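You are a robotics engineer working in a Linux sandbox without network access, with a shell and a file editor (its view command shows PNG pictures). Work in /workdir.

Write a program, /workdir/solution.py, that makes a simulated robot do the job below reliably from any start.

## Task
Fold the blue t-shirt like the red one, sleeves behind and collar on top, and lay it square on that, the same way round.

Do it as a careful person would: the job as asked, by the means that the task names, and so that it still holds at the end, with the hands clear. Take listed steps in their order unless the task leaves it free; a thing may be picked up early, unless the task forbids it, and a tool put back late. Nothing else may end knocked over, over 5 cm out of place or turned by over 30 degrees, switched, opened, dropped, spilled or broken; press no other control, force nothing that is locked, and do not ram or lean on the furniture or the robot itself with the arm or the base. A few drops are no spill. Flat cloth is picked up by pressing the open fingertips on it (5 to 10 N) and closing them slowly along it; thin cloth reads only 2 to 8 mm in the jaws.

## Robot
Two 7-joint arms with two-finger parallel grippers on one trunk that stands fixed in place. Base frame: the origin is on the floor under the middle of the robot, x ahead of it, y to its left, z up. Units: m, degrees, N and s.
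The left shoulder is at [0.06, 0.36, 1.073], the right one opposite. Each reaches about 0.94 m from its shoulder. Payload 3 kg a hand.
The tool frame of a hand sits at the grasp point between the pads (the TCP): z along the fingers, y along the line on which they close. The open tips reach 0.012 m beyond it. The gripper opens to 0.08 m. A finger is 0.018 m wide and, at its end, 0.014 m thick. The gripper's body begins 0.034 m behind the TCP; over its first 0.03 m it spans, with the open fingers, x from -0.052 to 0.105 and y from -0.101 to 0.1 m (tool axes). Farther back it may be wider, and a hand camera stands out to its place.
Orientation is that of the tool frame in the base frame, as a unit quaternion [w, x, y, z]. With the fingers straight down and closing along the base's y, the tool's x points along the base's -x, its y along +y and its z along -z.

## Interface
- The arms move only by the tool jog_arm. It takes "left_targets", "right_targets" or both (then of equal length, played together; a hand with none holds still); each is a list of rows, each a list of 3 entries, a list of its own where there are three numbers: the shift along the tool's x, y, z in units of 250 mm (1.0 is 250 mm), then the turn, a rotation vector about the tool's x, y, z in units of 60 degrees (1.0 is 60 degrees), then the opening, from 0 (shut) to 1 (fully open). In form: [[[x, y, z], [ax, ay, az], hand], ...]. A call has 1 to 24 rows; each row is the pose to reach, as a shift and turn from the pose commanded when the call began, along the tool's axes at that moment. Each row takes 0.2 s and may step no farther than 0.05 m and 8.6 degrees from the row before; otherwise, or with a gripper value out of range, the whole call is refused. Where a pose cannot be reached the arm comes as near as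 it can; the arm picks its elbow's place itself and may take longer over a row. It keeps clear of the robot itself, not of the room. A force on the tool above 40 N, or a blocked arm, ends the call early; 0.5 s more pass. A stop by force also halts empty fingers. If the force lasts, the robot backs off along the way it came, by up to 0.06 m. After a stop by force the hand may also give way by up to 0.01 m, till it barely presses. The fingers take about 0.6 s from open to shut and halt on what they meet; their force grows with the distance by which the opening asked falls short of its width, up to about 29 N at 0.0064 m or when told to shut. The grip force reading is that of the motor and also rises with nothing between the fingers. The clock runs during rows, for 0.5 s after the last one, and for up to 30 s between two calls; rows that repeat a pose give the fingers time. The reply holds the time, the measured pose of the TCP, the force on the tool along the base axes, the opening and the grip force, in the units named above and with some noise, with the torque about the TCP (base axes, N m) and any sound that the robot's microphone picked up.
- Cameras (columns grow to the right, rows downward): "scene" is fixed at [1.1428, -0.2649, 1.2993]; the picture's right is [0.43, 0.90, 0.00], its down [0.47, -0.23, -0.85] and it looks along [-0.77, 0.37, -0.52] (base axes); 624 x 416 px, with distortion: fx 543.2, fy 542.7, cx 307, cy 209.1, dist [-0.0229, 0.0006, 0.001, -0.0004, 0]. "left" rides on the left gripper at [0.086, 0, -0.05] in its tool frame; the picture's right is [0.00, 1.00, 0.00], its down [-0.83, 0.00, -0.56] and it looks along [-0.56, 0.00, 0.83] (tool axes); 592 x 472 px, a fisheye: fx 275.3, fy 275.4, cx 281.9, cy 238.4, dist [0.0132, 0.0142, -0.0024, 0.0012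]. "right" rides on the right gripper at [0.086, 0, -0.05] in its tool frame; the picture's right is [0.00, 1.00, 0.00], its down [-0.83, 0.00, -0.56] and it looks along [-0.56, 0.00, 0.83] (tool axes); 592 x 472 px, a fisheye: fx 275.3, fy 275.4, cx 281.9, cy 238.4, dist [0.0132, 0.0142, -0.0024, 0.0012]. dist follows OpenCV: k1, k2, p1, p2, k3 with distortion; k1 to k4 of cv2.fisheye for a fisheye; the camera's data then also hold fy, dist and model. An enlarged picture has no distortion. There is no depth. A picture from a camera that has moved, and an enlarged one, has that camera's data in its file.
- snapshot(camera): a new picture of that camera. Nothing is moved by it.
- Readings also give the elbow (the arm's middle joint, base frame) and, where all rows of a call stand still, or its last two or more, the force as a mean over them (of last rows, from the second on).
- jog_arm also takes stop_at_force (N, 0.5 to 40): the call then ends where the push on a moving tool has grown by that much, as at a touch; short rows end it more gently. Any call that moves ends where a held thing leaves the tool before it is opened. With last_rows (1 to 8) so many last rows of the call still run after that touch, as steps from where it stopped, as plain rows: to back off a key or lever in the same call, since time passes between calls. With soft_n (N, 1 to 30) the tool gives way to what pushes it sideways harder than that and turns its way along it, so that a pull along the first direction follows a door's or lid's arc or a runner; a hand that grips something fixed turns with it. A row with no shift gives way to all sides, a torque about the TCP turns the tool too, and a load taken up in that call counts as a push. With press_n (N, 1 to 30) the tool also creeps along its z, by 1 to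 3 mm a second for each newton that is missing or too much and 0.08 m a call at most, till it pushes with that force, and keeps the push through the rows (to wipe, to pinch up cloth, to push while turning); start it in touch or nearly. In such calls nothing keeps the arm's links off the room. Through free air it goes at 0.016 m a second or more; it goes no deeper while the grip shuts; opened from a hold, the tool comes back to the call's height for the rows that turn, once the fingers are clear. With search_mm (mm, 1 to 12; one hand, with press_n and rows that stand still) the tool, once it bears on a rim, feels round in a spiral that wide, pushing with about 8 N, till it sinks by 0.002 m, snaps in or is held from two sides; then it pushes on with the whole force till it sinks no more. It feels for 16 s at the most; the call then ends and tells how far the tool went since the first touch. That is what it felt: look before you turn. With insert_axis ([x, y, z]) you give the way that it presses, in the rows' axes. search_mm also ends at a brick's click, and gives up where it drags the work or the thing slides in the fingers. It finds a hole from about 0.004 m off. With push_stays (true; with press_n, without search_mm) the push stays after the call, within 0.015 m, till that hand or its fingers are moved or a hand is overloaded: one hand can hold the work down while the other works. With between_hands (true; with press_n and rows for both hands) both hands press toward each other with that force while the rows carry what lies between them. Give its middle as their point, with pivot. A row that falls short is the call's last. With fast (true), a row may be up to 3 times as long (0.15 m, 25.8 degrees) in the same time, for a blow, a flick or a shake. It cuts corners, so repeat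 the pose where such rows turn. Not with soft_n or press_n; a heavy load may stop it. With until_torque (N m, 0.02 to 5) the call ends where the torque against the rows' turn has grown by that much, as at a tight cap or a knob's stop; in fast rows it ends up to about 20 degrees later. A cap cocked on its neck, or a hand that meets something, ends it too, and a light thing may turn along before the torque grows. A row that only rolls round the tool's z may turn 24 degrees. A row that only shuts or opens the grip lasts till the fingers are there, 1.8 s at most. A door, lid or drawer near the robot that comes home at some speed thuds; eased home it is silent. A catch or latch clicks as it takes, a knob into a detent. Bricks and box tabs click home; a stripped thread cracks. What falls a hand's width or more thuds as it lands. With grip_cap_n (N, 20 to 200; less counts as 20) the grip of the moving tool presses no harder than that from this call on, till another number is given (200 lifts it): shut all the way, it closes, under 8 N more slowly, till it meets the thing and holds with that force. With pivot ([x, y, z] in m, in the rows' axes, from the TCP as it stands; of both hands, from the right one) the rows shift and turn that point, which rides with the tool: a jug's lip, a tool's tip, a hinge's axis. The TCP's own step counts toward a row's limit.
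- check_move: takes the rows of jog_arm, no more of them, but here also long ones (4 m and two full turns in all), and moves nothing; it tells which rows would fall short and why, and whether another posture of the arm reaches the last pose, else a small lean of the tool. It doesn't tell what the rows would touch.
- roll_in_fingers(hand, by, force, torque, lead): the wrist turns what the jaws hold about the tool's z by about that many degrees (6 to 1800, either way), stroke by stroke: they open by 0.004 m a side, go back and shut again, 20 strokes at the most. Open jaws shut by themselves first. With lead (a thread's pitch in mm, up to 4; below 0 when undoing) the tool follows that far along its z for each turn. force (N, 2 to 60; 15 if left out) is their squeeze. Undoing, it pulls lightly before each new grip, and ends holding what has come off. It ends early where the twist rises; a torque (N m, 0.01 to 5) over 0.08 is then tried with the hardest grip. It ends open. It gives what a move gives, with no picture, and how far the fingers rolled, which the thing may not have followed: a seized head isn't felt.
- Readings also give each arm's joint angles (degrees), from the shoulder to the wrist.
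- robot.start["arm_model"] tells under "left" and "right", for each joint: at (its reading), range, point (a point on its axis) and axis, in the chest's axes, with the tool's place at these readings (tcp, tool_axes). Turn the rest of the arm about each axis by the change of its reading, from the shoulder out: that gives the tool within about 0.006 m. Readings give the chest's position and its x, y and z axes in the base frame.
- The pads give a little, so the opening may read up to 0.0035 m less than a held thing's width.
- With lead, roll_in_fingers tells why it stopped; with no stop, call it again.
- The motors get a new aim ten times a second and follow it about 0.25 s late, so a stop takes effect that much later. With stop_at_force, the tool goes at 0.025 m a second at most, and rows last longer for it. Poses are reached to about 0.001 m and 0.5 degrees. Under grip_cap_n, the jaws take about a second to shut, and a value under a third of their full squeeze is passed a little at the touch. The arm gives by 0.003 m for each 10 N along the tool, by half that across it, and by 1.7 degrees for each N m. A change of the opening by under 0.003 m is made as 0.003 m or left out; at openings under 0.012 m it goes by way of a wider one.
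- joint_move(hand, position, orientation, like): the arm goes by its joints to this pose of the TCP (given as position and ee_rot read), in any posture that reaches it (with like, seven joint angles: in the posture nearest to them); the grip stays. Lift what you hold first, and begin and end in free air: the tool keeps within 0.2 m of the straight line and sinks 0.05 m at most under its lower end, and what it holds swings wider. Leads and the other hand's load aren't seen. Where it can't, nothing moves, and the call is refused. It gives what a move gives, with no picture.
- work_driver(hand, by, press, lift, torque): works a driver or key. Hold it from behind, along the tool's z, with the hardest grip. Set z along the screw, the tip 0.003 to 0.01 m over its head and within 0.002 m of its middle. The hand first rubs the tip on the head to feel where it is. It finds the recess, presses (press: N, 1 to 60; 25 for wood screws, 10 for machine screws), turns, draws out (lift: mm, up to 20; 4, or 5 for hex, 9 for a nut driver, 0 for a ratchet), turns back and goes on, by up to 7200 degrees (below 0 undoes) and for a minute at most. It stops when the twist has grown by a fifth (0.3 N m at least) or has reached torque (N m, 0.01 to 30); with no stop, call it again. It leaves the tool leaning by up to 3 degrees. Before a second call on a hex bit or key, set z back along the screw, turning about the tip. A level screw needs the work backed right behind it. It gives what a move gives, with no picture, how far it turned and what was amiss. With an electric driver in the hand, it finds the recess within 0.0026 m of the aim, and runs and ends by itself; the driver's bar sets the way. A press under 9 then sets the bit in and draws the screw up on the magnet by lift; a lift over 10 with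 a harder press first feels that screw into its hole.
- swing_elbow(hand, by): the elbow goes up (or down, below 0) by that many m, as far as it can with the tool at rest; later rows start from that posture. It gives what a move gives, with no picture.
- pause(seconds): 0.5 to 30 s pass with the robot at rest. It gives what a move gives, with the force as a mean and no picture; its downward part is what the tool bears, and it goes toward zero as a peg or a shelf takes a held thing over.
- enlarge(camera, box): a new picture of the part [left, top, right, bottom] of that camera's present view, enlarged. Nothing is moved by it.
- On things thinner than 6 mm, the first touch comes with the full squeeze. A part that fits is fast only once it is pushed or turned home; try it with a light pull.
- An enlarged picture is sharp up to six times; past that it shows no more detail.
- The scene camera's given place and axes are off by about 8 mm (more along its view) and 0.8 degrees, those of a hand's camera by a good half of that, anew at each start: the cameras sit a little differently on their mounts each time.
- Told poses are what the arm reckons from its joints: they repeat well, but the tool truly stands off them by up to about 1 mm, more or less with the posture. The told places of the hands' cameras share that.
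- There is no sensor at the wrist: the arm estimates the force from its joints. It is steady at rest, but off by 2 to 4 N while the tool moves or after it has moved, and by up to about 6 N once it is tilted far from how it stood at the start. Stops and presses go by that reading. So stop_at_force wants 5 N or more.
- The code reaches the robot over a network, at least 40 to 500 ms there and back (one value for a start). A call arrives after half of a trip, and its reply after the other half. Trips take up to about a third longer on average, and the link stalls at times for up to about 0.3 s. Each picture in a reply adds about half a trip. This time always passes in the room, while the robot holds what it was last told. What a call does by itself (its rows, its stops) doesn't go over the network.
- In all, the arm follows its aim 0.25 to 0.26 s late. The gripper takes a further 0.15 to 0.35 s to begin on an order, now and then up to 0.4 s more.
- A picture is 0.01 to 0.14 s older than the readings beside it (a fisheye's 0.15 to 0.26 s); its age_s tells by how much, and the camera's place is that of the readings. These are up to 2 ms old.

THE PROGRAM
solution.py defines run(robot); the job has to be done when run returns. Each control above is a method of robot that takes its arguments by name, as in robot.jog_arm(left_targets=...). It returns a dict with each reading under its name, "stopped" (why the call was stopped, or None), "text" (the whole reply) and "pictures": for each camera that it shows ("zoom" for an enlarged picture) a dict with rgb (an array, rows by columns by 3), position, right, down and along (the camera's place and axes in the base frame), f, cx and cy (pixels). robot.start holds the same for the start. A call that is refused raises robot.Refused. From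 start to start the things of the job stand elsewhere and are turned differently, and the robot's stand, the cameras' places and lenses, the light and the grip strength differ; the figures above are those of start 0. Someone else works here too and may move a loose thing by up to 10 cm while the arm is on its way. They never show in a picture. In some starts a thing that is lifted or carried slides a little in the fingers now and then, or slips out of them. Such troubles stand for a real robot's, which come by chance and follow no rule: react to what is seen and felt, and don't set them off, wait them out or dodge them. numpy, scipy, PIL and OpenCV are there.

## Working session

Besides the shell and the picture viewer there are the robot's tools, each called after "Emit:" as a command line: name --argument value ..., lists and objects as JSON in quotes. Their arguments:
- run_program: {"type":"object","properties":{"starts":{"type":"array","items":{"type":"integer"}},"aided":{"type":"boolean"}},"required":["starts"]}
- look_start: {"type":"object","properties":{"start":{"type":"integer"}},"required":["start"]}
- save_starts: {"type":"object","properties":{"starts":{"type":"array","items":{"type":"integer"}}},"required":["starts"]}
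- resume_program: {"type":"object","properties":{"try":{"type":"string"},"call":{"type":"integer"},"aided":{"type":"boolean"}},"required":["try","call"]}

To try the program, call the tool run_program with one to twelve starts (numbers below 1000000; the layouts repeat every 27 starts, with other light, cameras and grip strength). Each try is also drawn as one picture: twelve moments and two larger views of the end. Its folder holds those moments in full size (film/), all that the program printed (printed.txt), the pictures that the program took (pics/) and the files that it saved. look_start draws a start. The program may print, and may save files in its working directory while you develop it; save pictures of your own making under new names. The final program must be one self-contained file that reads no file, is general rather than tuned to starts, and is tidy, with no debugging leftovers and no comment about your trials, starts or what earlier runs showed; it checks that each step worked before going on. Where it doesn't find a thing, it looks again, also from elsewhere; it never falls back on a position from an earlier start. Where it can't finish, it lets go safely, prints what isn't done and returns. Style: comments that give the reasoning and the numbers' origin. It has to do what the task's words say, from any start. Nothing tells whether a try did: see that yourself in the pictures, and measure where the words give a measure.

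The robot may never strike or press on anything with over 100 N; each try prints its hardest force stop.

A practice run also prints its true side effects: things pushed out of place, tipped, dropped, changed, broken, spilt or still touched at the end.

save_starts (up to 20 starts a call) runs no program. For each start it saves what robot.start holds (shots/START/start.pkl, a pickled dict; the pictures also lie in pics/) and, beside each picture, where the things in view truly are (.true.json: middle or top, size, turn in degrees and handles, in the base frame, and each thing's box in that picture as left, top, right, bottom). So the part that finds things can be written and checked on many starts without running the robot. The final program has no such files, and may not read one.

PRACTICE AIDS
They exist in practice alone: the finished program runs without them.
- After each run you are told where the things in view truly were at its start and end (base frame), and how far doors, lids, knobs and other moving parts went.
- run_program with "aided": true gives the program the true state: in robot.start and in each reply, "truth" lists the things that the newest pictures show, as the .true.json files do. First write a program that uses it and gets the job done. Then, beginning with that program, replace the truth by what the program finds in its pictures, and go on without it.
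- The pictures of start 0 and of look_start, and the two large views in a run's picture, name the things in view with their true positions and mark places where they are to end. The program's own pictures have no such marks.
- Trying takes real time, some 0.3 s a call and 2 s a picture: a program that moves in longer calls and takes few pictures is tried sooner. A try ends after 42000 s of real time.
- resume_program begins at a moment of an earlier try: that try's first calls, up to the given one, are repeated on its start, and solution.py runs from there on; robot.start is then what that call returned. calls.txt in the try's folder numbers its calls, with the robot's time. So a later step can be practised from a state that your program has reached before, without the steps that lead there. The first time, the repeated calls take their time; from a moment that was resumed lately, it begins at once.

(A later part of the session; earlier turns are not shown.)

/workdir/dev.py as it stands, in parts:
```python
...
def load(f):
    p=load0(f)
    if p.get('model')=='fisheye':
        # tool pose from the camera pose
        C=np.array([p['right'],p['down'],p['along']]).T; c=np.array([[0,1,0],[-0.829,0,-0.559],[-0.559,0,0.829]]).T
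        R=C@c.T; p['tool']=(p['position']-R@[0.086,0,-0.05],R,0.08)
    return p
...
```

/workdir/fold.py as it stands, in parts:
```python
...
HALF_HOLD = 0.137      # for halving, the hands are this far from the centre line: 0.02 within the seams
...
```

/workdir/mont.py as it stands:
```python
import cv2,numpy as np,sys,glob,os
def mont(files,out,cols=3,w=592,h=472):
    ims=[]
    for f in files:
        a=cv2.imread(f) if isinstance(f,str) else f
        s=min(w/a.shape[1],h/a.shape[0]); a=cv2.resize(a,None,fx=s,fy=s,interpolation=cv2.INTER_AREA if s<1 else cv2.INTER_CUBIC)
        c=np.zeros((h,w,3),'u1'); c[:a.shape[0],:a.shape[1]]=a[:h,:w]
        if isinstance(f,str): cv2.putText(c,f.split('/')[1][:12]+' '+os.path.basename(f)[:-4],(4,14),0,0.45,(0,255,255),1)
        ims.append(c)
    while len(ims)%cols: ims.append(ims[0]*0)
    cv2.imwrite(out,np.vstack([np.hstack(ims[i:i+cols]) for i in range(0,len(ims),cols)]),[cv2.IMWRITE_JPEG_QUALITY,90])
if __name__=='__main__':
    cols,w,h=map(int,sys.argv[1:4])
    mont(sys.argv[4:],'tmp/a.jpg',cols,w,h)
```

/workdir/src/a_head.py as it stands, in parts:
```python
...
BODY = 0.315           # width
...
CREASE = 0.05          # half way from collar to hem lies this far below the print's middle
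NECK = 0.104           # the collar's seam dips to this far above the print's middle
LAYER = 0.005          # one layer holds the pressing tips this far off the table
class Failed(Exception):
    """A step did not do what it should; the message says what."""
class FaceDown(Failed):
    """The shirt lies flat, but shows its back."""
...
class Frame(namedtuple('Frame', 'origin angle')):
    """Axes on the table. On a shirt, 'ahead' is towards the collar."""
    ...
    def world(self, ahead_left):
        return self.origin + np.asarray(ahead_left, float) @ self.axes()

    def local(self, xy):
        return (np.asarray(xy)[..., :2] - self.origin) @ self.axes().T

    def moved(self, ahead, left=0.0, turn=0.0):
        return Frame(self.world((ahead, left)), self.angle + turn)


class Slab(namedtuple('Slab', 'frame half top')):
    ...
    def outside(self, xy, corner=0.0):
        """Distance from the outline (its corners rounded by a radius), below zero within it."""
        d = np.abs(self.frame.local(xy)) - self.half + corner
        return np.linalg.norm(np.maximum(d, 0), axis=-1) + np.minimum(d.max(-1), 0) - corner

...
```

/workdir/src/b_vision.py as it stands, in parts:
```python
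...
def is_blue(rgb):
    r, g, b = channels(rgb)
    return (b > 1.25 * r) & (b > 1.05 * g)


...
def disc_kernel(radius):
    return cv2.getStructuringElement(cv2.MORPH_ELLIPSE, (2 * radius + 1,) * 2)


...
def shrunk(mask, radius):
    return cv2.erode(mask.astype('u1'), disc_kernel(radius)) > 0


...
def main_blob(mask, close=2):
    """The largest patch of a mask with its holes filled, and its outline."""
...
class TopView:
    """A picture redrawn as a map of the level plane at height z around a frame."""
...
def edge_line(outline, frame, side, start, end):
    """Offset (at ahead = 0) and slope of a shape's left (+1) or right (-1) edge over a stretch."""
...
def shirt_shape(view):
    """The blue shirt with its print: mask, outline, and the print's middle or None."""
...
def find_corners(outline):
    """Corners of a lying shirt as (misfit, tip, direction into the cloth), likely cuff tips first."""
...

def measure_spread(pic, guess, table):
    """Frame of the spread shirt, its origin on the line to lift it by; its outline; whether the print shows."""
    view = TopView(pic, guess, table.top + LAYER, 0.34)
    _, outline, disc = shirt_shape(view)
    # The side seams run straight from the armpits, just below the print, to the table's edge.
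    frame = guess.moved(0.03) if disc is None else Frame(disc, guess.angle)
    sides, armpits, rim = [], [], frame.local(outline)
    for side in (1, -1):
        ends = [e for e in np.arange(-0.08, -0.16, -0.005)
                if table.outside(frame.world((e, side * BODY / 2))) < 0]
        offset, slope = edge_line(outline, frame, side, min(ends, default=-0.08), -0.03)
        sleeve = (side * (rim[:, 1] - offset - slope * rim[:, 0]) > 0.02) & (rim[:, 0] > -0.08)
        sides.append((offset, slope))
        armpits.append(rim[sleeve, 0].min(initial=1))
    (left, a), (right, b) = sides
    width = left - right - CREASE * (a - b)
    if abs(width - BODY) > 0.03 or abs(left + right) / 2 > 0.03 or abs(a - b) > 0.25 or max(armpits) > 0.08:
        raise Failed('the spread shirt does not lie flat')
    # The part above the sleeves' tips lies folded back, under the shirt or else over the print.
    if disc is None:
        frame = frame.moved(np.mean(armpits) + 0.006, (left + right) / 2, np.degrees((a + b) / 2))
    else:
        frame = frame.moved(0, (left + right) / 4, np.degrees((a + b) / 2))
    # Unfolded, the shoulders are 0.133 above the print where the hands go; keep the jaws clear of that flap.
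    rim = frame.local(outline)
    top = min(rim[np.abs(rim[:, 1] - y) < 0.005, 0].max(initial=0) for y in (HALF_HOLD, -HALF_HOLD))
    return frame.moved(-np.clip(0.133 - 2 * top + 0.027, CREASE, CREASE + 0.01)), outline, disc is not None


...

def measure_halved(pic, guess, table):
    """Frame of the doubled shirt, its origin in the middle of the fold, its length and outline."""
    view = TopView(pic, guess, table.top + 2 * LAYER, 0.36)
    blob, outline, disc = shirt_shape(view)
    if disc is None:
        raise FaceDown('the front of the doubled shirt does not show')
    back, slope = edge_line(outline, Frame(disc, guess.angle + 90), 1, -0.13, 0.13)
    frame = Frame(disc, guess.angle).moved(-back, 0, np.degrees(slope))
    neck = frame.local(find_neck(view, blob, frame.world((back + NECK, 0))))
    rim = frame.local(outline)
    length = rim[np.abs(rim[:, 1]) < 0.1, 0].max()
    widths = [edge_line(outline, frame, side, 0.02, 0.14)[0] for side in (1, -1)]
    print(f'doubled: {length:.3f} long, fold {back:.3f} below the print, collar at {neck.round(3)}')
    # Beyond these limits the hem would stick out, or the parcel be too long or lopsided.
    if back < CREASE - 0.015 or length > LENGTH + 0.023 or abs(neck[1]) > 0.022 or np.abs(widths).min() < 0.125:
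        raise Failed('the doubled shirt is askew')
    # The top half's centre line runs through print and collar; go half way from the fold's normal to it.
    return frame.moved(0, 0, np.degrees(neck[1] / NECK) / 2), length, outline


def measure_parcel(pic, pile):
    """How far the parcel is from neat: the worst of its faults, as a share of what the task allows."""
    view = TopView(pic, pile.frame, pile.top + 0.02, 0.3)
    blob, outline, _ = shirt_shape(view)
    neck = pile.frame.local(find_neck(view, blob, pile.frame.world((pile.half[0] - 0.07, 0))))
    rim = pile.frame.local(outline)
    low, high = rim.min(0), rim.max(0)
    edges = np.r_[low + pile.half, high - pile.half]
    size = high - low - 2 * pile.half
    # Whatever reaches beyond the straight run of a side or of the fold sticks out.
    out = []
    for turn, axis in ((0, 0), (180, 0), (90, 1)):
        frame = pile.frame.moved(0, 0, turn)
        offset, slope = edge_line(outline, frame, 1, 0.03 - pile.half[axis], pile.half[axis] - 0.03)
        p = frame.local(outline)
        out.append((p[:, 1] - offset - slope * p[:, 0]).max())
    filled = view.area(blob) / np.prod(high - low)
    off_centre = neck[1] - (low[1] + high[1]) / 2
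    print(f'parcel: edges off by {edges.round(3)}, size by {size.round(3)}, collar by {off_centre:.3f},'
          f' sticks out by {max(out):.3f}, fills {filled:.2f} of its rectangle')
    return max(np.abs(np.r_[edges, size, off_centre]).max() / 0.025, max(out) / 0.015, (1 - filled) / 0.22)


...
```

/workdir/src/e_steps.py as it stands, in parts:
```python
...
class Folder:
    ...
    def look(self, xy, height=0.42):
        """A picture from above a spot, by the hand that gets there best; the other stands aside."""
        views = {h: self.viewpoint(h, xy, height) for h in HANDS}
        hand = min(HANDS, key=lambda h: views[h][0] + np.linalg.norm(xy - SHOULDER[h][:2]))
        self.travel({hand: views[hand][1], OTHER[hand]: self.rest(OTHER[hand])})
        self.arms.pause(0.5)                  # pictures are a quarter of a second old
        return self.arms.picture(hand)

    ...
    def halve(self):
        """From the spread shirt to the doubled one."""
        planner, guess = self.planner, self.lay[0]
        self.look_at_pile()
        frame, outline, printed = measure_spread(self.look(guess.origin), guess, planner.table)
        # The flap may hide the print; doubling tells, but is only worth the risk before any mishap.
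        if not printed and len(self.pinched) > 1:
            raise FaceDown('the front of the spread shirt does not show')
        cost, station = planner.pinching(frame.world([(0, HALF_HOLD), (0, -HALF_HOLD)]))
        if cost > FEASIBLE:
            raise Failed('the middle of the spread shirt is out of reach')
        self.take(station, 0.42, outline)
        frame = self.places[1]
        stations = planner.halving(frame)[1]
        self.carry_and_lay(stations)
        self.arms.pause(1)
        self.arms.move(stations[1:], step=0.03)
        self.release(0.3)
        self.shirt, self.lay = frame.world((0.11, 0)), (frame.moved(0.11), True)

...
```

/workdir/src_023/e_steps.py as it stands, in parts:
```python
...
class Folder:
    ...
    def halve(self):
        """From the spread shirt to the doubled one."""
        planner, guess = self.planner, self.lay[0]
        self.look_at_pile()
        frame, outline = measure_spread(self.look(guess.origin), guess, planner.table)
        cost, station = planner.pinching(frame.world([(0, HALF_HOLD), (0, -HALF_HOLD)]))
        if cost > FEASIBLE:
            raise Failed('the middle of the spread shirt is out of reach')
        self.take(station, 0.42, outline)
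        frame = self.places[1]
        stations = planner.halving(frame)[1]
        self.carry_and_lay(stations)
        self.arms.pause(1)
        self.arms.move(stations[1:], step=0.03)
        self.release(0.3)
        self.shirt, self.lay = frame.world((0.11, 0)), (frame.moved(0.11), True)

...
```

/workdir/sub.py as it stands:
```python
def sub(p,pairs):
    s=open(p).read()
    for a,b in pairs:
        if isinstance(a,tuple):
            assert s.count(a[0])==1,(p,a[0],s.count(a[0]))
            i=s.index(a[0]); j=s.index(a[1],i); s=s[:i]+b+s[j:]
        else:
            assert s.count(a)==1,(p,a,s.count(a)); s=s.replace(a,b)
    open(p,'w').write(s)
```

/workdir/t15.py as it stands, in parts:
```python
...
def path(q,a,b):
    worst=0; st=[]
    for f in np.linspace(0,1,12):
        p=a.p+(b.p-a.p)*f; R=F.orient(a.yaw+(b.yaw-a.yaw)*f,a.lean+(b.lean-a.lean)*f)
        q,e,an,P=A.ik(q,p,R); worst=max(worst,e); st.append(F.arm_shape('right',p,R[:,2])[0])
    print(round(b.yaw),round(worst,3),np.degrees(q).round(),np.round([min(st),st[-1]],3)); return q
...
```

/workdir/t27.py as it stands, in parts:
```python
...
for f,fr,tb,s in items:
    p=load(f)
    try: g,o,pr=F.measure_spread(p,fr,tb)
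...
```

View /workdir/tmp/a.jpg

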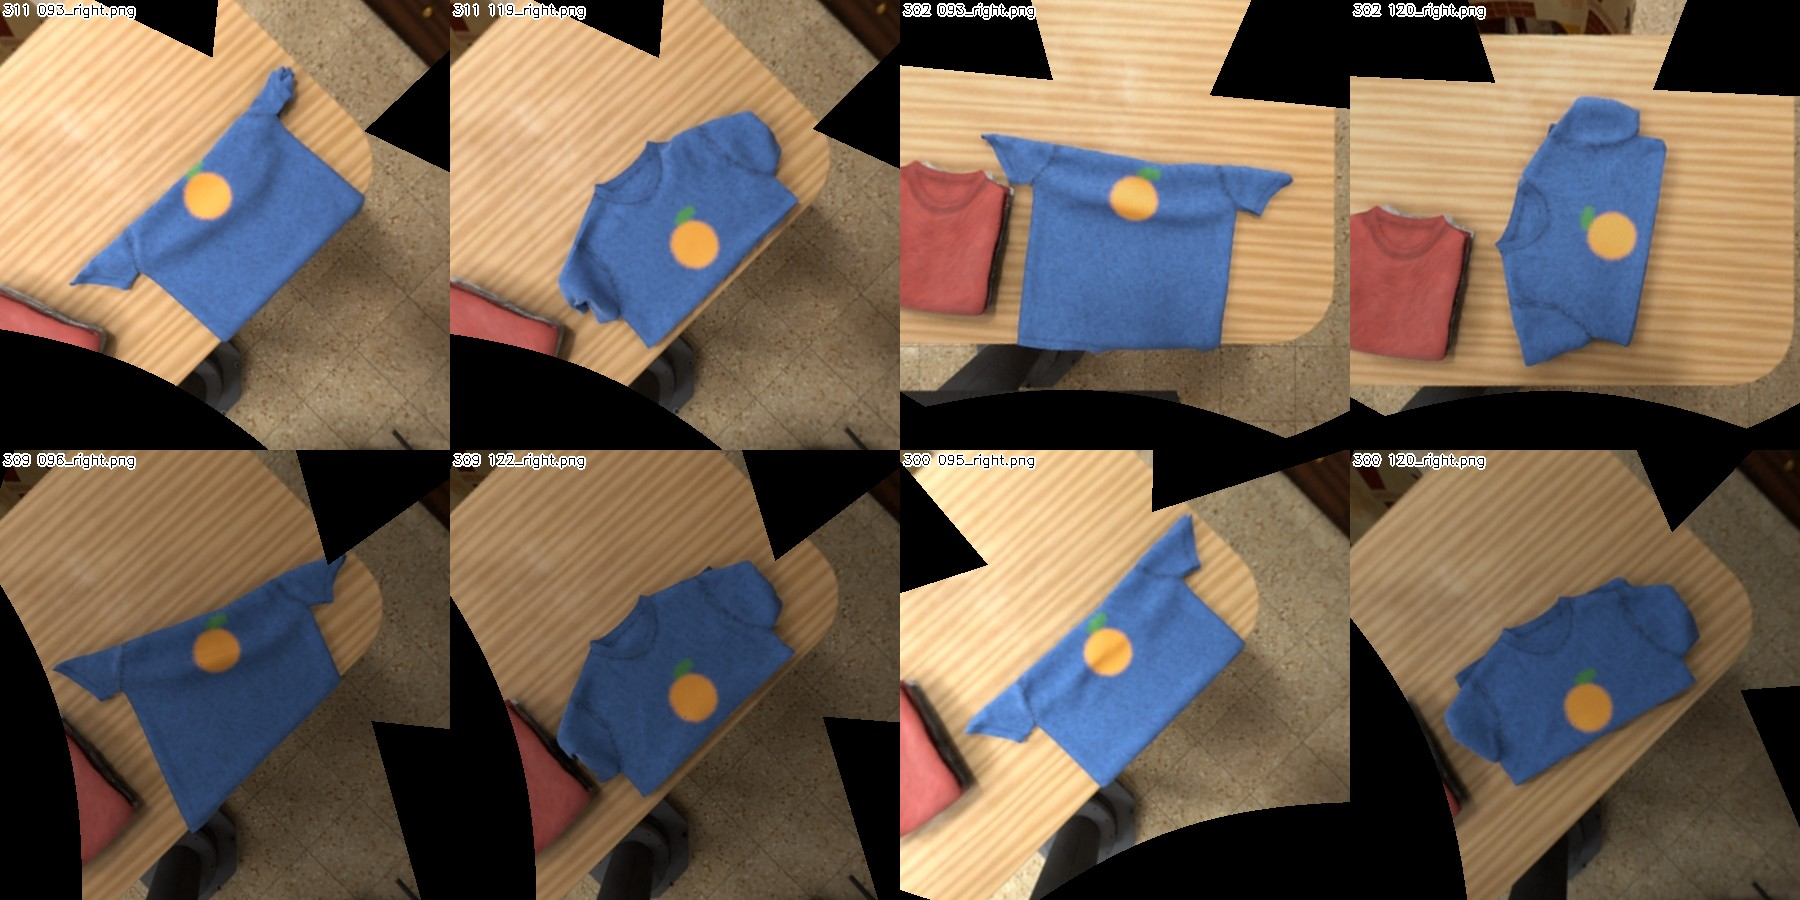

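```bash
cd /workdir; sed -i 's/^    p=load(f)$/    if not os.path.exists(f): continue\n    p=load(f)/' t27.py; python3 t27.py 2>&1 | tail -3
```

```text
54 [1, 1, 1, 1, 1, 1, 1, 1, 1, 1, 1, 1] 6
```

View /workdir/tmp/a.jpg

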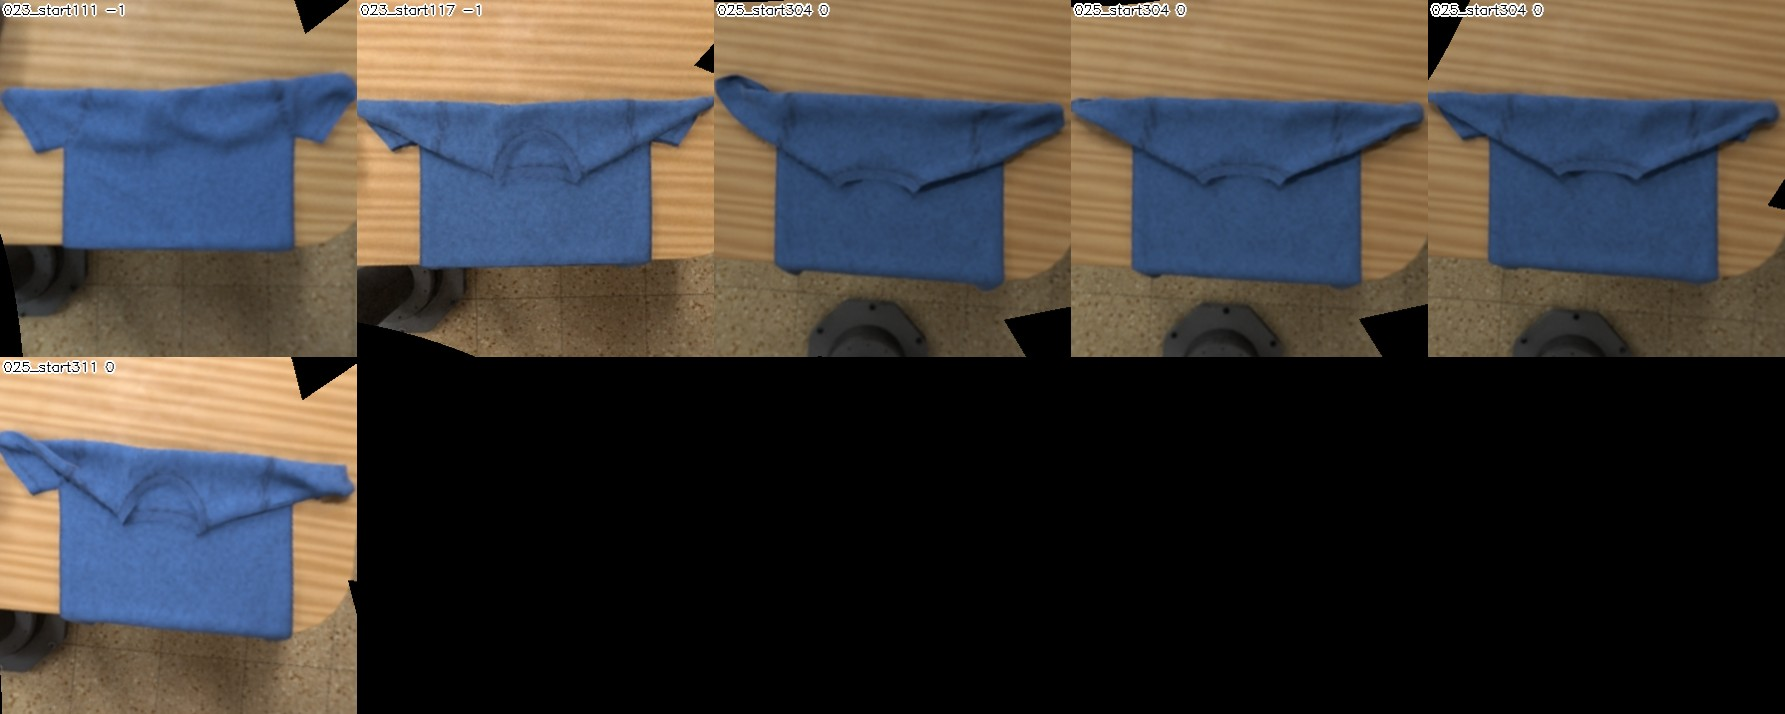

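```bash
cd /workdir; python3 - <<'E'
from sub import sub
sub('src/b_vision.py',[
(("def measure_spread(pic, guess, table):","def measure_halved("),'''def grooves(view, blob):
    """How much darker than its surroundings each spot of a shirt is: seams and edges of folds."""
    shade = cv2.GaussianBlur(np.log(view.rgb.astype('f4').sum(-1) + 24), (0, 0), 1.2)
    return np.minimum(cv2.morphologyEx(shade, cv2.MORPH_BLACKHAT, disc_kernel(5)), 0.08) * shrunk(blob, 3)


def find_neck(view, blob, guess, within=0.05):
    """Lowest point of the collar's front seam, a dark arc, near a guess; or None.

    The view must have the shirt's axes and a step of 1 mm.
    """
    arc = np.zeros((141, 141), 'f4')          # the lowest 40 mm of the seam, which is 100 mm wide there
    cv2.ellipse(arc, (70 + 72, 70), (72, 56), 0, 117, 243, 1.0, 2)
    arc = cv2.GaussianBlur(arc, (0, 0), 1.5) - cv2.GaussianBlur(arc, (0, 0), 7)
    match = cv2.filter2D(grooves(view, blob), -1, arc / np.abs(arc).sum())
    match *= np.linalg.norm(view.xy - guess, axis=-1) < within
    print('match', match.max())
    if match.max() < 0.009:                   # the seam gives about 0.02
        return None
    return view.xy[np.unravel_index(match.argmax(), match.shape)]


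def flap_hides_front(pic, edge, z):
    """Whether the shoulders lie folded over the print, about the line across a frame's origin.

    Their edge then crosses the body, and they show the back of the collar, not its deep front seam.
    """
    view = TopView(pic, edge.moved(0, 0, 180), z, 0.3)
    blob = main_blob(is_blue(view.rgb))[0]
    below, across = np.moveaxis(view.local, -1, 0)
    darkest = (grooves(view, blob) * (below > 0.04) * (below < 0.15)).max(1)
    print('flap', np.median(darkest[np.abs(across[:, 0]) < 0.13]))
    return (np.median(darkest[np.abs(across[:, 0]) < 0.13]) > 0.06
            and find_neck(view, blob, edge.world((-0.035, 0)), 0.035) is None)


def measure_spread(pic, guess, table):
    """Frame of the spread shirt, its origin on the line to lift it by, and its outline."""
    view = TopView(pic, guess, table.top + LAYER, 0.34)
    _, outline, disc = shirt_shape(view)
    # The side seams run straight from the armpits, just below the print, to the table's edge.
    frame = guess.moved(0.03) if disc is None else Frame(disc, guess.angle)
    sides, armpits, rim = [], [], frame.local(outline)
    for side in (1, -1):
        ends = [e for e in np.arange(-0.08, -0.16, -0.005)
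                if table.outside(frame.world((e, side * BODY / 2))) < 0]
        offset, slope = edge_line(outline, frame, side, min(ends, default=-0.08), -0.03)
        sleeve = (side * (rim[:, 1] - offset - slope * rim[:, 0]) > 0.02) & (rim[:, 0] > -0.08)
        sides.append((offset, slope))
        armpits.append(rim[sleeve, 0].min(initial=1))
    (left, a), (right, b) = sides
    width = left - right - CREASE * (a - b)
    if abs(width - BODY) > 0.03 or abs(left + right) / 2 > 0.03 or abs(a - b) > 0.25 or max(armpits) > 0.08:
        raise Failed('the spread shirt does not lie flat')
    # The part above the sleeves' tips lies folded back, under the shirt or else over the print.
    if disc is None:
        frame = frame.moved(np.mean(armpits) + 0.006, (left + right) / 2, np.degrees((a + b) / 2))
    else:
        frame = frame.moved(0, (left + right) / 4, np.degrees((a + b) / 2))
    rim = frame.local(outline)
    tops = [rim[np.abs(rim[:, 1] - y) < 0.005, 0].max(initial=0) for y in (HALF_HOLD, -HALF_HOLD)]
    if disc is None and not flap_hides_front(pic, frame.moved(np.mean(tops)), table.top + 2 * LAYER):
        raise FaceDown('the spread shirt shows its back')
    # Unfolded, the shoulders are 0.133 above the print where the hands go; keep the jaws clear of that flap.
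    return frame.moved(-np.clip(0.133 - 2 * min(tops) + 0.027, CREASE, CREASE + 0.01)), outline


def measure_halved('''),
("""    neck = frame.local(find_neck(view, blob, frame.world((back + NECK, 0))))
""","""    neck = collar_on_top(view, blob, frame, back + NECK)
"""),
("""    neck = pile.frame.local(find_neck(view, blob, pile.frame.world((pile.half[0] - 0.07, 0))))
""","""    neck = collar_on_top(view, blob, pile.frame, pile.half[0] - 0.07)
"""),
("""def flap_hides_front(""",'''def collar_on_top(view, blob, frame, ahead):
    """Where in a frame the collar's seam is; it has to be near the frame's middle line, so far ahead."""
    neck = find_neck(view, blob, frame.world((ahead, 0)))
    if neck is None:
        raise Failed('the collar does not show')
    return frame.local(neck)


def flap_hides_front('''),
])
sub('src/e_steps.py',[("""        frame, outline, printed = measure_spread(self.look(guess.origin), guess, planner.table)
        # The flap may hide the print; doubling tells, but is only worth the risk before any mishap.
        if not printed and len(self.pinched) > 1:
            raise FaceDown('the front of the spread shirt does not show')
""","""        frame, outline = measure_spread(self.look(guess.origin), guess, planner.table)
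""")])
E
grep -n "def measure_halved" -A2 src/b_vision.py
cat > t28.py <<'E'
from dev import *
for f,fr,tb,s,g in pickle.load(open('tmp/noprint.pkl','rb')):
    print(f)
    try: r=F.measure_spread(load(f),fr,tb); print('  front')
    except F.FaceDown as e: print('  ',e)
E
python3 t28.py; ls -d runs/01[5-9]_* | wc -l; ls runs/018_*/pics | head -5; ls runs/019_start101/pics | head
```

```text
388:def measure_halved(def measure_halved(pic, guess, table):
389-    """Frame of the doubled shirt, its origin in the middle of the fold, its length and outline."""
390-    view = TopView(pic, guess, table.top + 2 * LAYER, 0.36)
42Traceback (most recent call last):
  File "/workdir/t28.py", line 1, in <module>
    from dev import *
  File "/workdir/dev.py", line 5, in <module>
    import fold as F
  File "/workdir/fold.py", line 490
    def measure_halved(def measure_halved(pic, guess, table):
                       ^^^
SyntaxError: invalid syntax
ls: cannot access 'runs/018_*/pics': No such file or directory
ls: cannot access 'runs/019_start101/pics': No such file or directory
```

```bash
cd /workdir; sed -i 's/def measure_halved(def measure_halved(/def measure_halved(/' src/b_vision.py; python3 t28.py; df -h . | tail -1
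```

```text
runs/023_start111/pics/217_right.png
flap 0.053488493
   the spread shirt shows its back
runs/023_start117/pics/163_right.png
flap 0.08
match 0.019991392
   the spread shirt shows its back
runs/025_start304/pics/312_left.png
flap 0.08
match 0.0037215394
  front
runs/025_start304/pics/365_left.png
flap 0.08
match 0.0041984715
  front
runs/025_start304/pics/427_left.png
flap 0.08
match 0.004629801
  front
runs/025_start311/pics/465_right.png
flap 0.08
match 0.019930901
   the spread shirt shows its back
/dev/vda        252G  2.9G   79G   4% /
```

```bash
cd /workdir; cat > t29.py <<'E'
from dev import *
exec(open('t27.py').read().split('keep=[]')[0])
def feats(pic,edge,z):
    view=F.TopView(pic,edge.moved(0,0,180),z,0.3); blob=F.main_blob(F.is_blue(view.rgb))[0]
    below,across=np.moveaxis(view.local,-1,0); g=F.grooves(view,blob)*(below>0.04)*(below<0.15); sel=(np.abs(across[:,0])<0.13)&(np.abs(across[:,0])>0.06)
    out=[]
    for s in ((0.1,0.1),(0.5,3),(0.5,5),(1,4)):
        out.append(round(float(np.median(cv2.GaussianBlur(g,(0,0),sigmaX=s[0],sigmaY=s[1]).max(1)[sel])),3))
    return out
for f,fr,tb,s in items:
    if not os.path.exists(f): continue
    p=load(f); view=F.TopView(p,fr,0.735,0.34)
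    try: _,o,disc=F.shirt_shape(view)
    except Exception: continue
    old=[k for k in pickle.load(open('tmp/noprint.pkl','rb')) if k[0]==f]
    if old: g=old[0][4]
    elif disc is not None:
        try: g,o=F.measure_spread(p,fr,tb)
        except Exception: continue
    else: continue
    rim=g.local(o); top=np.mean([rim[np.abs(rim[:,1]-y)<0.005,0].max() for y in (0.137,-0.137)])
    print(f[5:17],disc is not None,feats(p,g.moved(top),0.738))
E
python3 t29.py
```

```text
023_start110 True [0.047, 0.038, 0.032, 0.033]
023_start111 True [0.042, 0.034, 0.031, 0.031]
023_start111 False [0.049, 0.043, 0.044, 0.041]
023_start111 True [0.04, 0.031, 0.027, 0.027]
023_start112 True [0.049, 0.04, 0.034, 0.035]
023_start113 True [0.049, 0.043, 0.04, 0.039]
023_start114 True [0.048, 0.039, 0.035, 0.035]
023_start115 True [0.05, 0.042, 0.038, 0.038]
023_start116 True [0.055, 0.041, 0.035, 0.036]
023_start117 False [0.08, 0.08, 0.077, 0.078]
023_start123 True [0.054, 0.045, 0.043, 0.042]
023_start127 True [0.044, 0.033, 0.028, 0.028]
023_start130 True [0.036, 0.03, 0.026, 0.027]
023_start142 True [0.051, 0.041, 0.036, 0.036]
025_start304 False [0.08, 0.08, 0.079, 0.079]
025_start304 False [0.08, 0.08, 0.078, 0.079]
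025_start304 False [0.08, 0.08, 0.078, 0.079]
025_start311 False [0.08, 0.08, 0.075, 0.077]
```

```bash
cd /workdir; python3 - <<'E'
from sub import sub
sub('src/b_vision.py',[
(("    darkest = (grooves(view, blob)","def measure_spread("),'''    lines = cv2.GaussianBlur(grooves(view, blob) * (np.abs(below - 0.095) < 0.055), (0, 0), sigmaX=1, sigmaY=4)
    darkest = np.median(lines.max(1)[np.abs(np.abs(across[:, 0]) - 0.095) < 0.035])
    # That edge gives 0.08, the weave and soft folds 0.04 at the most.
    return darkest > 0.058 and find_neck(view, blob, edge.world((-0.035, 0)), 0.035) is None


'''),("    print('match', match.max())\n","")])
E
grep -n "def measure_spread" src/b_vision.py; python3 t28.py | tr '\n' ' '; Q=runs/025_start311/pics; python3 mont.py 4 444 354 $Q/132_left.png $Q/144_right.png $Q/193_right.png $Q/224_left.png $Q/252_left.png $Q/272_right.png $Q/291_left.png $Q/312_right.png $Q/334_right.png $Q/362_right.png $Q/400_left.png $Q/421_right.png
```

```text
356:def measure_spread(pic, guess, table):
runs/023_start111/pics/217_right.png    the spread shirt shows its back runs/023_start117/pics/163_right.png    the spread shirt shows its back runs/025_start304/pics/312_left.png   front runs/025_start304/pics/365_left.png   front runs/025_start304/pics/427_left.png   front runs/025_start311/pics/465_right.png    the spread shirt shows its back 
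```

View /workdir/tmp/a.jpg

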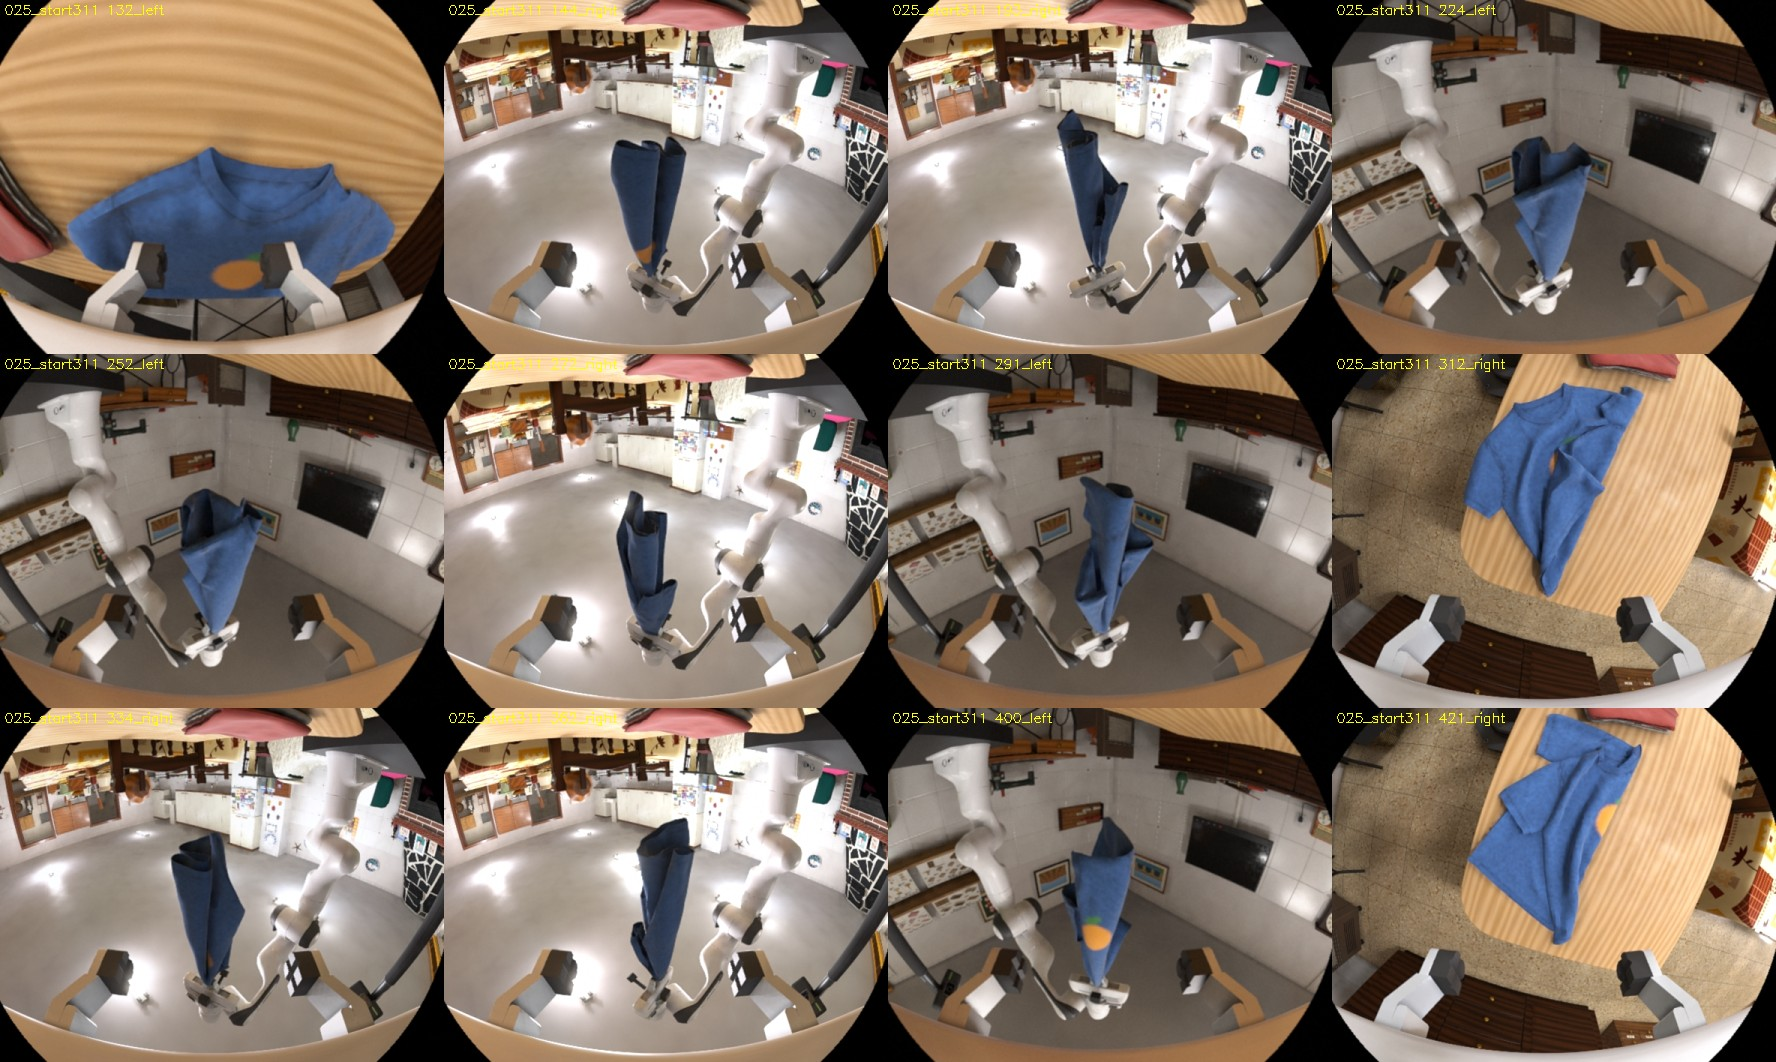

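```bash
cd /workdir; python3 an.py 023 2>&1 | cut -c1-150 | head -70
```

```text
== runs/023_start110
   look 050_right find_shirt
   t=72.8 grab L take w0.0041 near S2 0.016
   071_right hold L H1:0.349 H2:0.500 S1:0.467 S2:0.015 N:0.241 | 0.499=H2~0.008(r0.04) 0.478=S1~0.023(r0.07)
   t=91.9 grab R take_hanging_tip w0.0026 near S1 0.033
   look 089_right halve
Mishap in the step "g": INJECTED halve.
   look 117_right find_shirt
   t=166.3 grab R take w0.0033 near S1 0.024
   137_left hold R H1:0.505 H2:0.351 S1:0.023 S2:0.454 N:0.218 | 0.441=S2~0.039(r0.04)
   t=183.9 grab L take_hanging_tip w0.0067 near S2 0.049
   155_right hold L H1:0.078 H2:0.226 S1:0.433 S2:0.049 N:0.219 | 0.419=S1~0.028(r0.06) 0.240=H2~0.022(r0.05)
   t=207.8 grab R take_hanging_tip w0.0037 near S1 0.049
   173_left hold R H1:0.484 H2:0.309 S1:0.038 S2:0.425 N:0.176 | 0.478=H1~0.009(r0.08) 0.445=S2~0.034(r0.06)
   t=234.2 grab L take_hanging_tip w0.0026 near H1 0.032
   191_right hold L H1:0.027 H2:0.269 S1:0.498 S2:0.325 N:0.424 | 0.493=S1~0.011(r0.08) 0.455=N~0.048(r0.07)
   200_right hold L H1:0.026 H2:0.269 S1:0.498 S2:0.325 N:0.424 | 0.491=S1~0.017(r0.08) 0.466=N~0.068(r0.09)
   t=266.9 grab R take_hanging_tip w0.0033 near N 0.080
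   look 216_right halve
Mishap in the step "g": the spread shirt does not lie flat.
   look 225_right find_shirt
   t=316.3 grab R take w0.0052 near S1 0.016
   243_left hold R H1:0.522 H2:0.360 S1:0.008 S2:0.488 N:0.251 | 0.518=H1~0.008(r0.07) 0.495=S2~0.013(r0.06)
   t=343.3 grab L take_hanging_tip w0.0033 near S2 0.033
   look 263_right halve
Mishap in the step "g": the spread shirt does not lie flat.
Not done: the blue shirt does not lie neatly folded on the red one.
== runs/023_start111
   look 056_right find_shirt
   t=87.7 grab L take w0.0043 near S2 0.017
   078_right hold L H1:0.353 H2:0.504 S1:0.472 S2:0.010 N:0.244 | 0.496=H2~0.015(r0.03) 0.482=S1~0.017(r0.07)
   t=107.8 grab R take_hanging_tip w0.0025 near S1 0.028
   look 096_right halve
Mishap in the step "g": INJECTED stack.
   look 150_left find_shirt
   t=241.5 grab L take w0.0064 near S1 0.035
   173_right hold L H1:0.179 H2:0.188 S1:0.230 S2:0.241 N:0.104 | 0.234=S2~0.018(r0.03) 0.219=S2~0.049(r0.03) 0.211=S1~0.069(r0.06)
   t=260.8 grab R take_hanging_tip w0.0025 near S2 0.037
   191_left hold R H1:0.337 H2:0.496 S1:0.469 S2:0.023 N:0.232 | 0.492=H2~0.008(r0.07)
   201_left hold R H1:0.338 H2:0.494 S1:0.468 S2:0.023 N:0.230 | 0.493=H2~0.006(r0.06) 0.472=S1~0.012(r0.07)
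   t=301.8 grab L take_hanging_tip w0.0025 near S1 0.049
   look 217_right halve
Mishap in the step "g": the front of the doubled shirt does not show.
   look 249_right find_shirt
   t=395.7 grab R take w0.0042 near N 0.053
   267_left hold R H1:0.466 H2:0.439 S1:0.200 S2:0.303 N:0.042 | 0.462=H1~0.014(r0.07) 0.436=H2~0.009(r0.06)
   t=414.8 grab L take_hanging_tip w0.0025 near H1 0.027
   284_right hold L H1:0.026 H2:0.278 S1:0.489 S2:0.336 N:0.422 | 0.481=S1~0.033(r0.01)
   294_right hold L H1:0.025 H2:0.278 S1:0.490 S2:0.335 N:0.423 | 0.482=S1~0.027(r0.02)
   303_right hold L H1:0.025 H2:0.277 S1:0.490 S2:0.337 N:0.423 | 0.484=S1~0.024(r0.04)
   313_right hold L H1:0.024 H2:0.275 S1:0.490 S2:0.336 N:0.423 | 0.487=S1~0.008(r0.04)
   t=477.3 grab R take_hanging_tip w0.0029 near S1 0.025
   330_left hold R H1:0.497 H2:0.336 S1:0.021 S2:0.472 N:0.236 | 0.493=H1~0.007(r0.02) 0.475=S2~0.014(r0.05)
   t=507.5 grab L take_hanging_tip w0.0023 near S2 0.050
   look 345_right halve
Mishap in the step "g": a move fell short by 0.270 (out of reach).
Not done: the blue shirt does not lie neatly folded on the red one.
== runs/023_start112
   look 057_left find_shirt
   t=98.0 grab L take w0.0032 near S2 0.016
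   078_right hold L H1:0.353 H2:0.504 S1:0.475 S2:0.015 N:0.248 | 0.500=H2~0.008(r0.03) 0.483=S1~0.018(r0.06)
   t=123.0 grab R take_hanging_tip w0.0026 near S1 0.043
   look 096_right halve
Mishap in the step "halve": the left hand has lost the shirt.
   look 130_left find_shirt
   t=223.8 grab L take w0.0055 near H2 0.096
   149_right hold L H1:0.199 H2:0.083 S1:0.258 S2:0.202 N:0.187 | 0.199=S2~0.011(r0.01)
   t=248.9 grab R take_hanging_tip w0.0055 near S2 0.031
   168_left hold R H1:0.010 H2:0.131 S1:0.062 S2:0.068 N:0.115 | 
   177_left hold R H1:0.009 H2:0.132 S1:0.060 S2:0.069 N:0.113 | 
```

```bash
cd /workdir; cat > t30.py <<'E'
from dev import *
for d in sorted(glob.glob('runs/023_*')):
    L=pickle.load(open(d+'/snaps.pkl','rb'))
    for n,x in enumerate([x for x in L if 'find_shirt>look' in x[1]]):
        t=[t for t in x[2]['truth'] if 'blue' in t['name']][0]
        v=F.TopView(load(d+'/'+x[0]),F.Frame(np.array(t['centre'][:2]),0),0.735,0.4)
        o=F.shirt_shape(v)[1]; C=np.array(t['own_corners']+[t['neck']])[:,:2]
        print(d[-3:],n,[(round(float(m),1),round(float(np.linalg.norm(p-o.mean(0))),2),'hhssn'[np.linalg.norm(C-p,axis=1).argmin()]+'%d'%(100*np.linalg.norm(C-p,axis=1).min())) for m,p,_ in F.find_corners(o)[:4]])
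E
python3 t30.py
```

```text
110 0 [(1.2, 0.12, 's0'), (2.8, 0.12, 'n6'), (3.6, 0.12, 'h7'), (6.9, 0.11, 's4')]
110 1 [(3.9, 0.2, 's2'), (5.2, 0.19, 'h0'), (5.8, 0.22, 's3'), (6.0, 0.2, 's6')]
110 2 [(1.3, 0.14, 's1'), (2.4, 0.22, 's1'), (5.2, 0.28, 'h0'), (5.8, 0.22, 'n4')]
111 0 [(0.9, 0.13, 's1'), (3.2, 0.12, 'n6'), (4.0, 0.12, 'h8'), (6.8, 0.12, 'h6')]
111 1 [(6.5, 0.15, 's15'), (6.5, 0.15, 'h8'), (6.5, 0.15, 's16'), (6.5, 0.15, 'h8')]
111 2 [(4.1, 0.19, 'h0'), (4.4, 0.14, 'n4'), (5.8, 0.22, 's3'), (5.9, 0.21, 's7')]
112 0 [(0.9, 0.12, 's1'), (2.8, 0.12, 'n6'), (3.5, 0.12, 'h6'), (6.9, 0.11, 's4')]
112 1 [(3.0, 0.11, 'h10'), (6.7, 0.11, 's4'), (6.8, 0.12, 'n5'), (6.9, 0.11, 's5')]
112 2 [(4.2, 0.21, 'n5'), (5.5, 0.25, 'h0'), (5.6, 0.18, 's2'), (5.8, 0.22, 's10')]
113 0 [(0.6, 0.12, 's1'), (3.2, 0.11, 'n6'), (4.1, 0.12, 'h7'), (6.8, 0.12, 'h6')]
113 1 [(3.4, 0.18, 'h0'), (4.7, 0.14, 'n5'), (5.8, 0.22, 's2'), (6.0, 0.2, 'h15')]
113 2 [(1.7, 0.23, 's0'), (5.3, 0.27, 'h1'), (5.6, 0.24, 'n5'), (5.9, 0.21, 'h0')]
114 0 [(1.0, 0.12, 's0'), (3.0, 0.12, 'n6'), (3.6, 0.12, 'h7'), (6.8, 0.12, 's4')]
114 1 [(3.8, 0.1, 's8'), (4.7, 0.1, 's13'), (5.8, 0.12, 'h5'), (5.9, 0.12, 'h5')]
114 2 [(4.2, 0.1, 's8'), (4.6, 0.1, 's13'), (5.9, 0.12, 'h5'), (6.6, 0.12, 'h5')]
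114 3 [(6.4, 0.16, 's9'), (6.5, 0.15, 'h3'), (6.7, 0.13, 's3')]
115 0 [(1.1, 0.12, 's0'), (2.7, 0.11, 'n6'), (3.6, 0.12, 'h7'), (6.9, 0.11, 's5')]
115 1 [(5.7, 0.15, 'h8'), (5.9, 0.14, 'h5'), (6.5, 0.15, 's18'), (6.5, 0.15, 'h8')]
115 2 [(4.1, 0.26, 's0'), (5.6, 0.24, 'h0'), (5.7, 0.23, 'h1'), (5.7, 0.23, 's1')]
115 3 [(4.5, 0.26, 's0'), (5.6, 0.24, 'h0'), (5.7, 0.23, 'h2'), (5.7, 0.23, 's1')]
116 0 [(0.8, 0.12, 's1'), (2.4, 0.12, 'n5'), (3.7, 0.11, 'h6'), (6.9, 0.11, 's4')]
116 1 [(4.1, 0.14, 's1'), (5.1, 0.13, 's5'), (5.2, 0.13, 'h11'), (5.8, 0.14, 's3')]
116 2 [(3.1, 0.28, 's0'), (5.6, 0.24, 's1'), (5.8, 0.22, 'h1'), (5.9, 0.21, 's7')]
116 3 [(3.2, 0.28, 's0'), (5.6, 0.24, 's1'), (5.8, 0.22, 'h1'), (5.9, 0.21, 's2')]
117 0 [(0.8, 0.12, 's1'), (2.8, 0.12, 'n6'), (3.7, 0.12, 'h6'), (6.9, 0.11, 's4')]
117 1 [(2.4, 0.26, 's1'), (3.5, 0.26, 's0'), (5.9, 0.21, 'h1'), (6.0, 0.2, 's6')]
117 2 [(3.2, 0.2, 's4'), (3.4, 0.17, 'h0'), (5.1, 0.13, 'n5'), (5.6, 0.18, 'h0')]
123 0 [(0.9, 0.12, 's1'), (3.2, 0.11, 'n6'), (4.1, 0.12, 'h7'), (6.8, 0.12, 'h6')]
127 0 [(0.7, 0.13, 's1'), (3.1, 0.11, 'n5'), (3.7, 0.12, 'h7'), (6.8, 0.12, 'h7')]
130 0 [(0.8, 0.12, 's0'), (3.1, 0.12, 'n6'), (3.8, 0.12, 'h7'), (6.8, 0.12, 's5')]
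142 0 [(0.9, 0.12, 's1'), (3.1, 0.11, 'n6'), (3.7, 0.12, 'h7'), (6.9, 0.11, 's4')]
```

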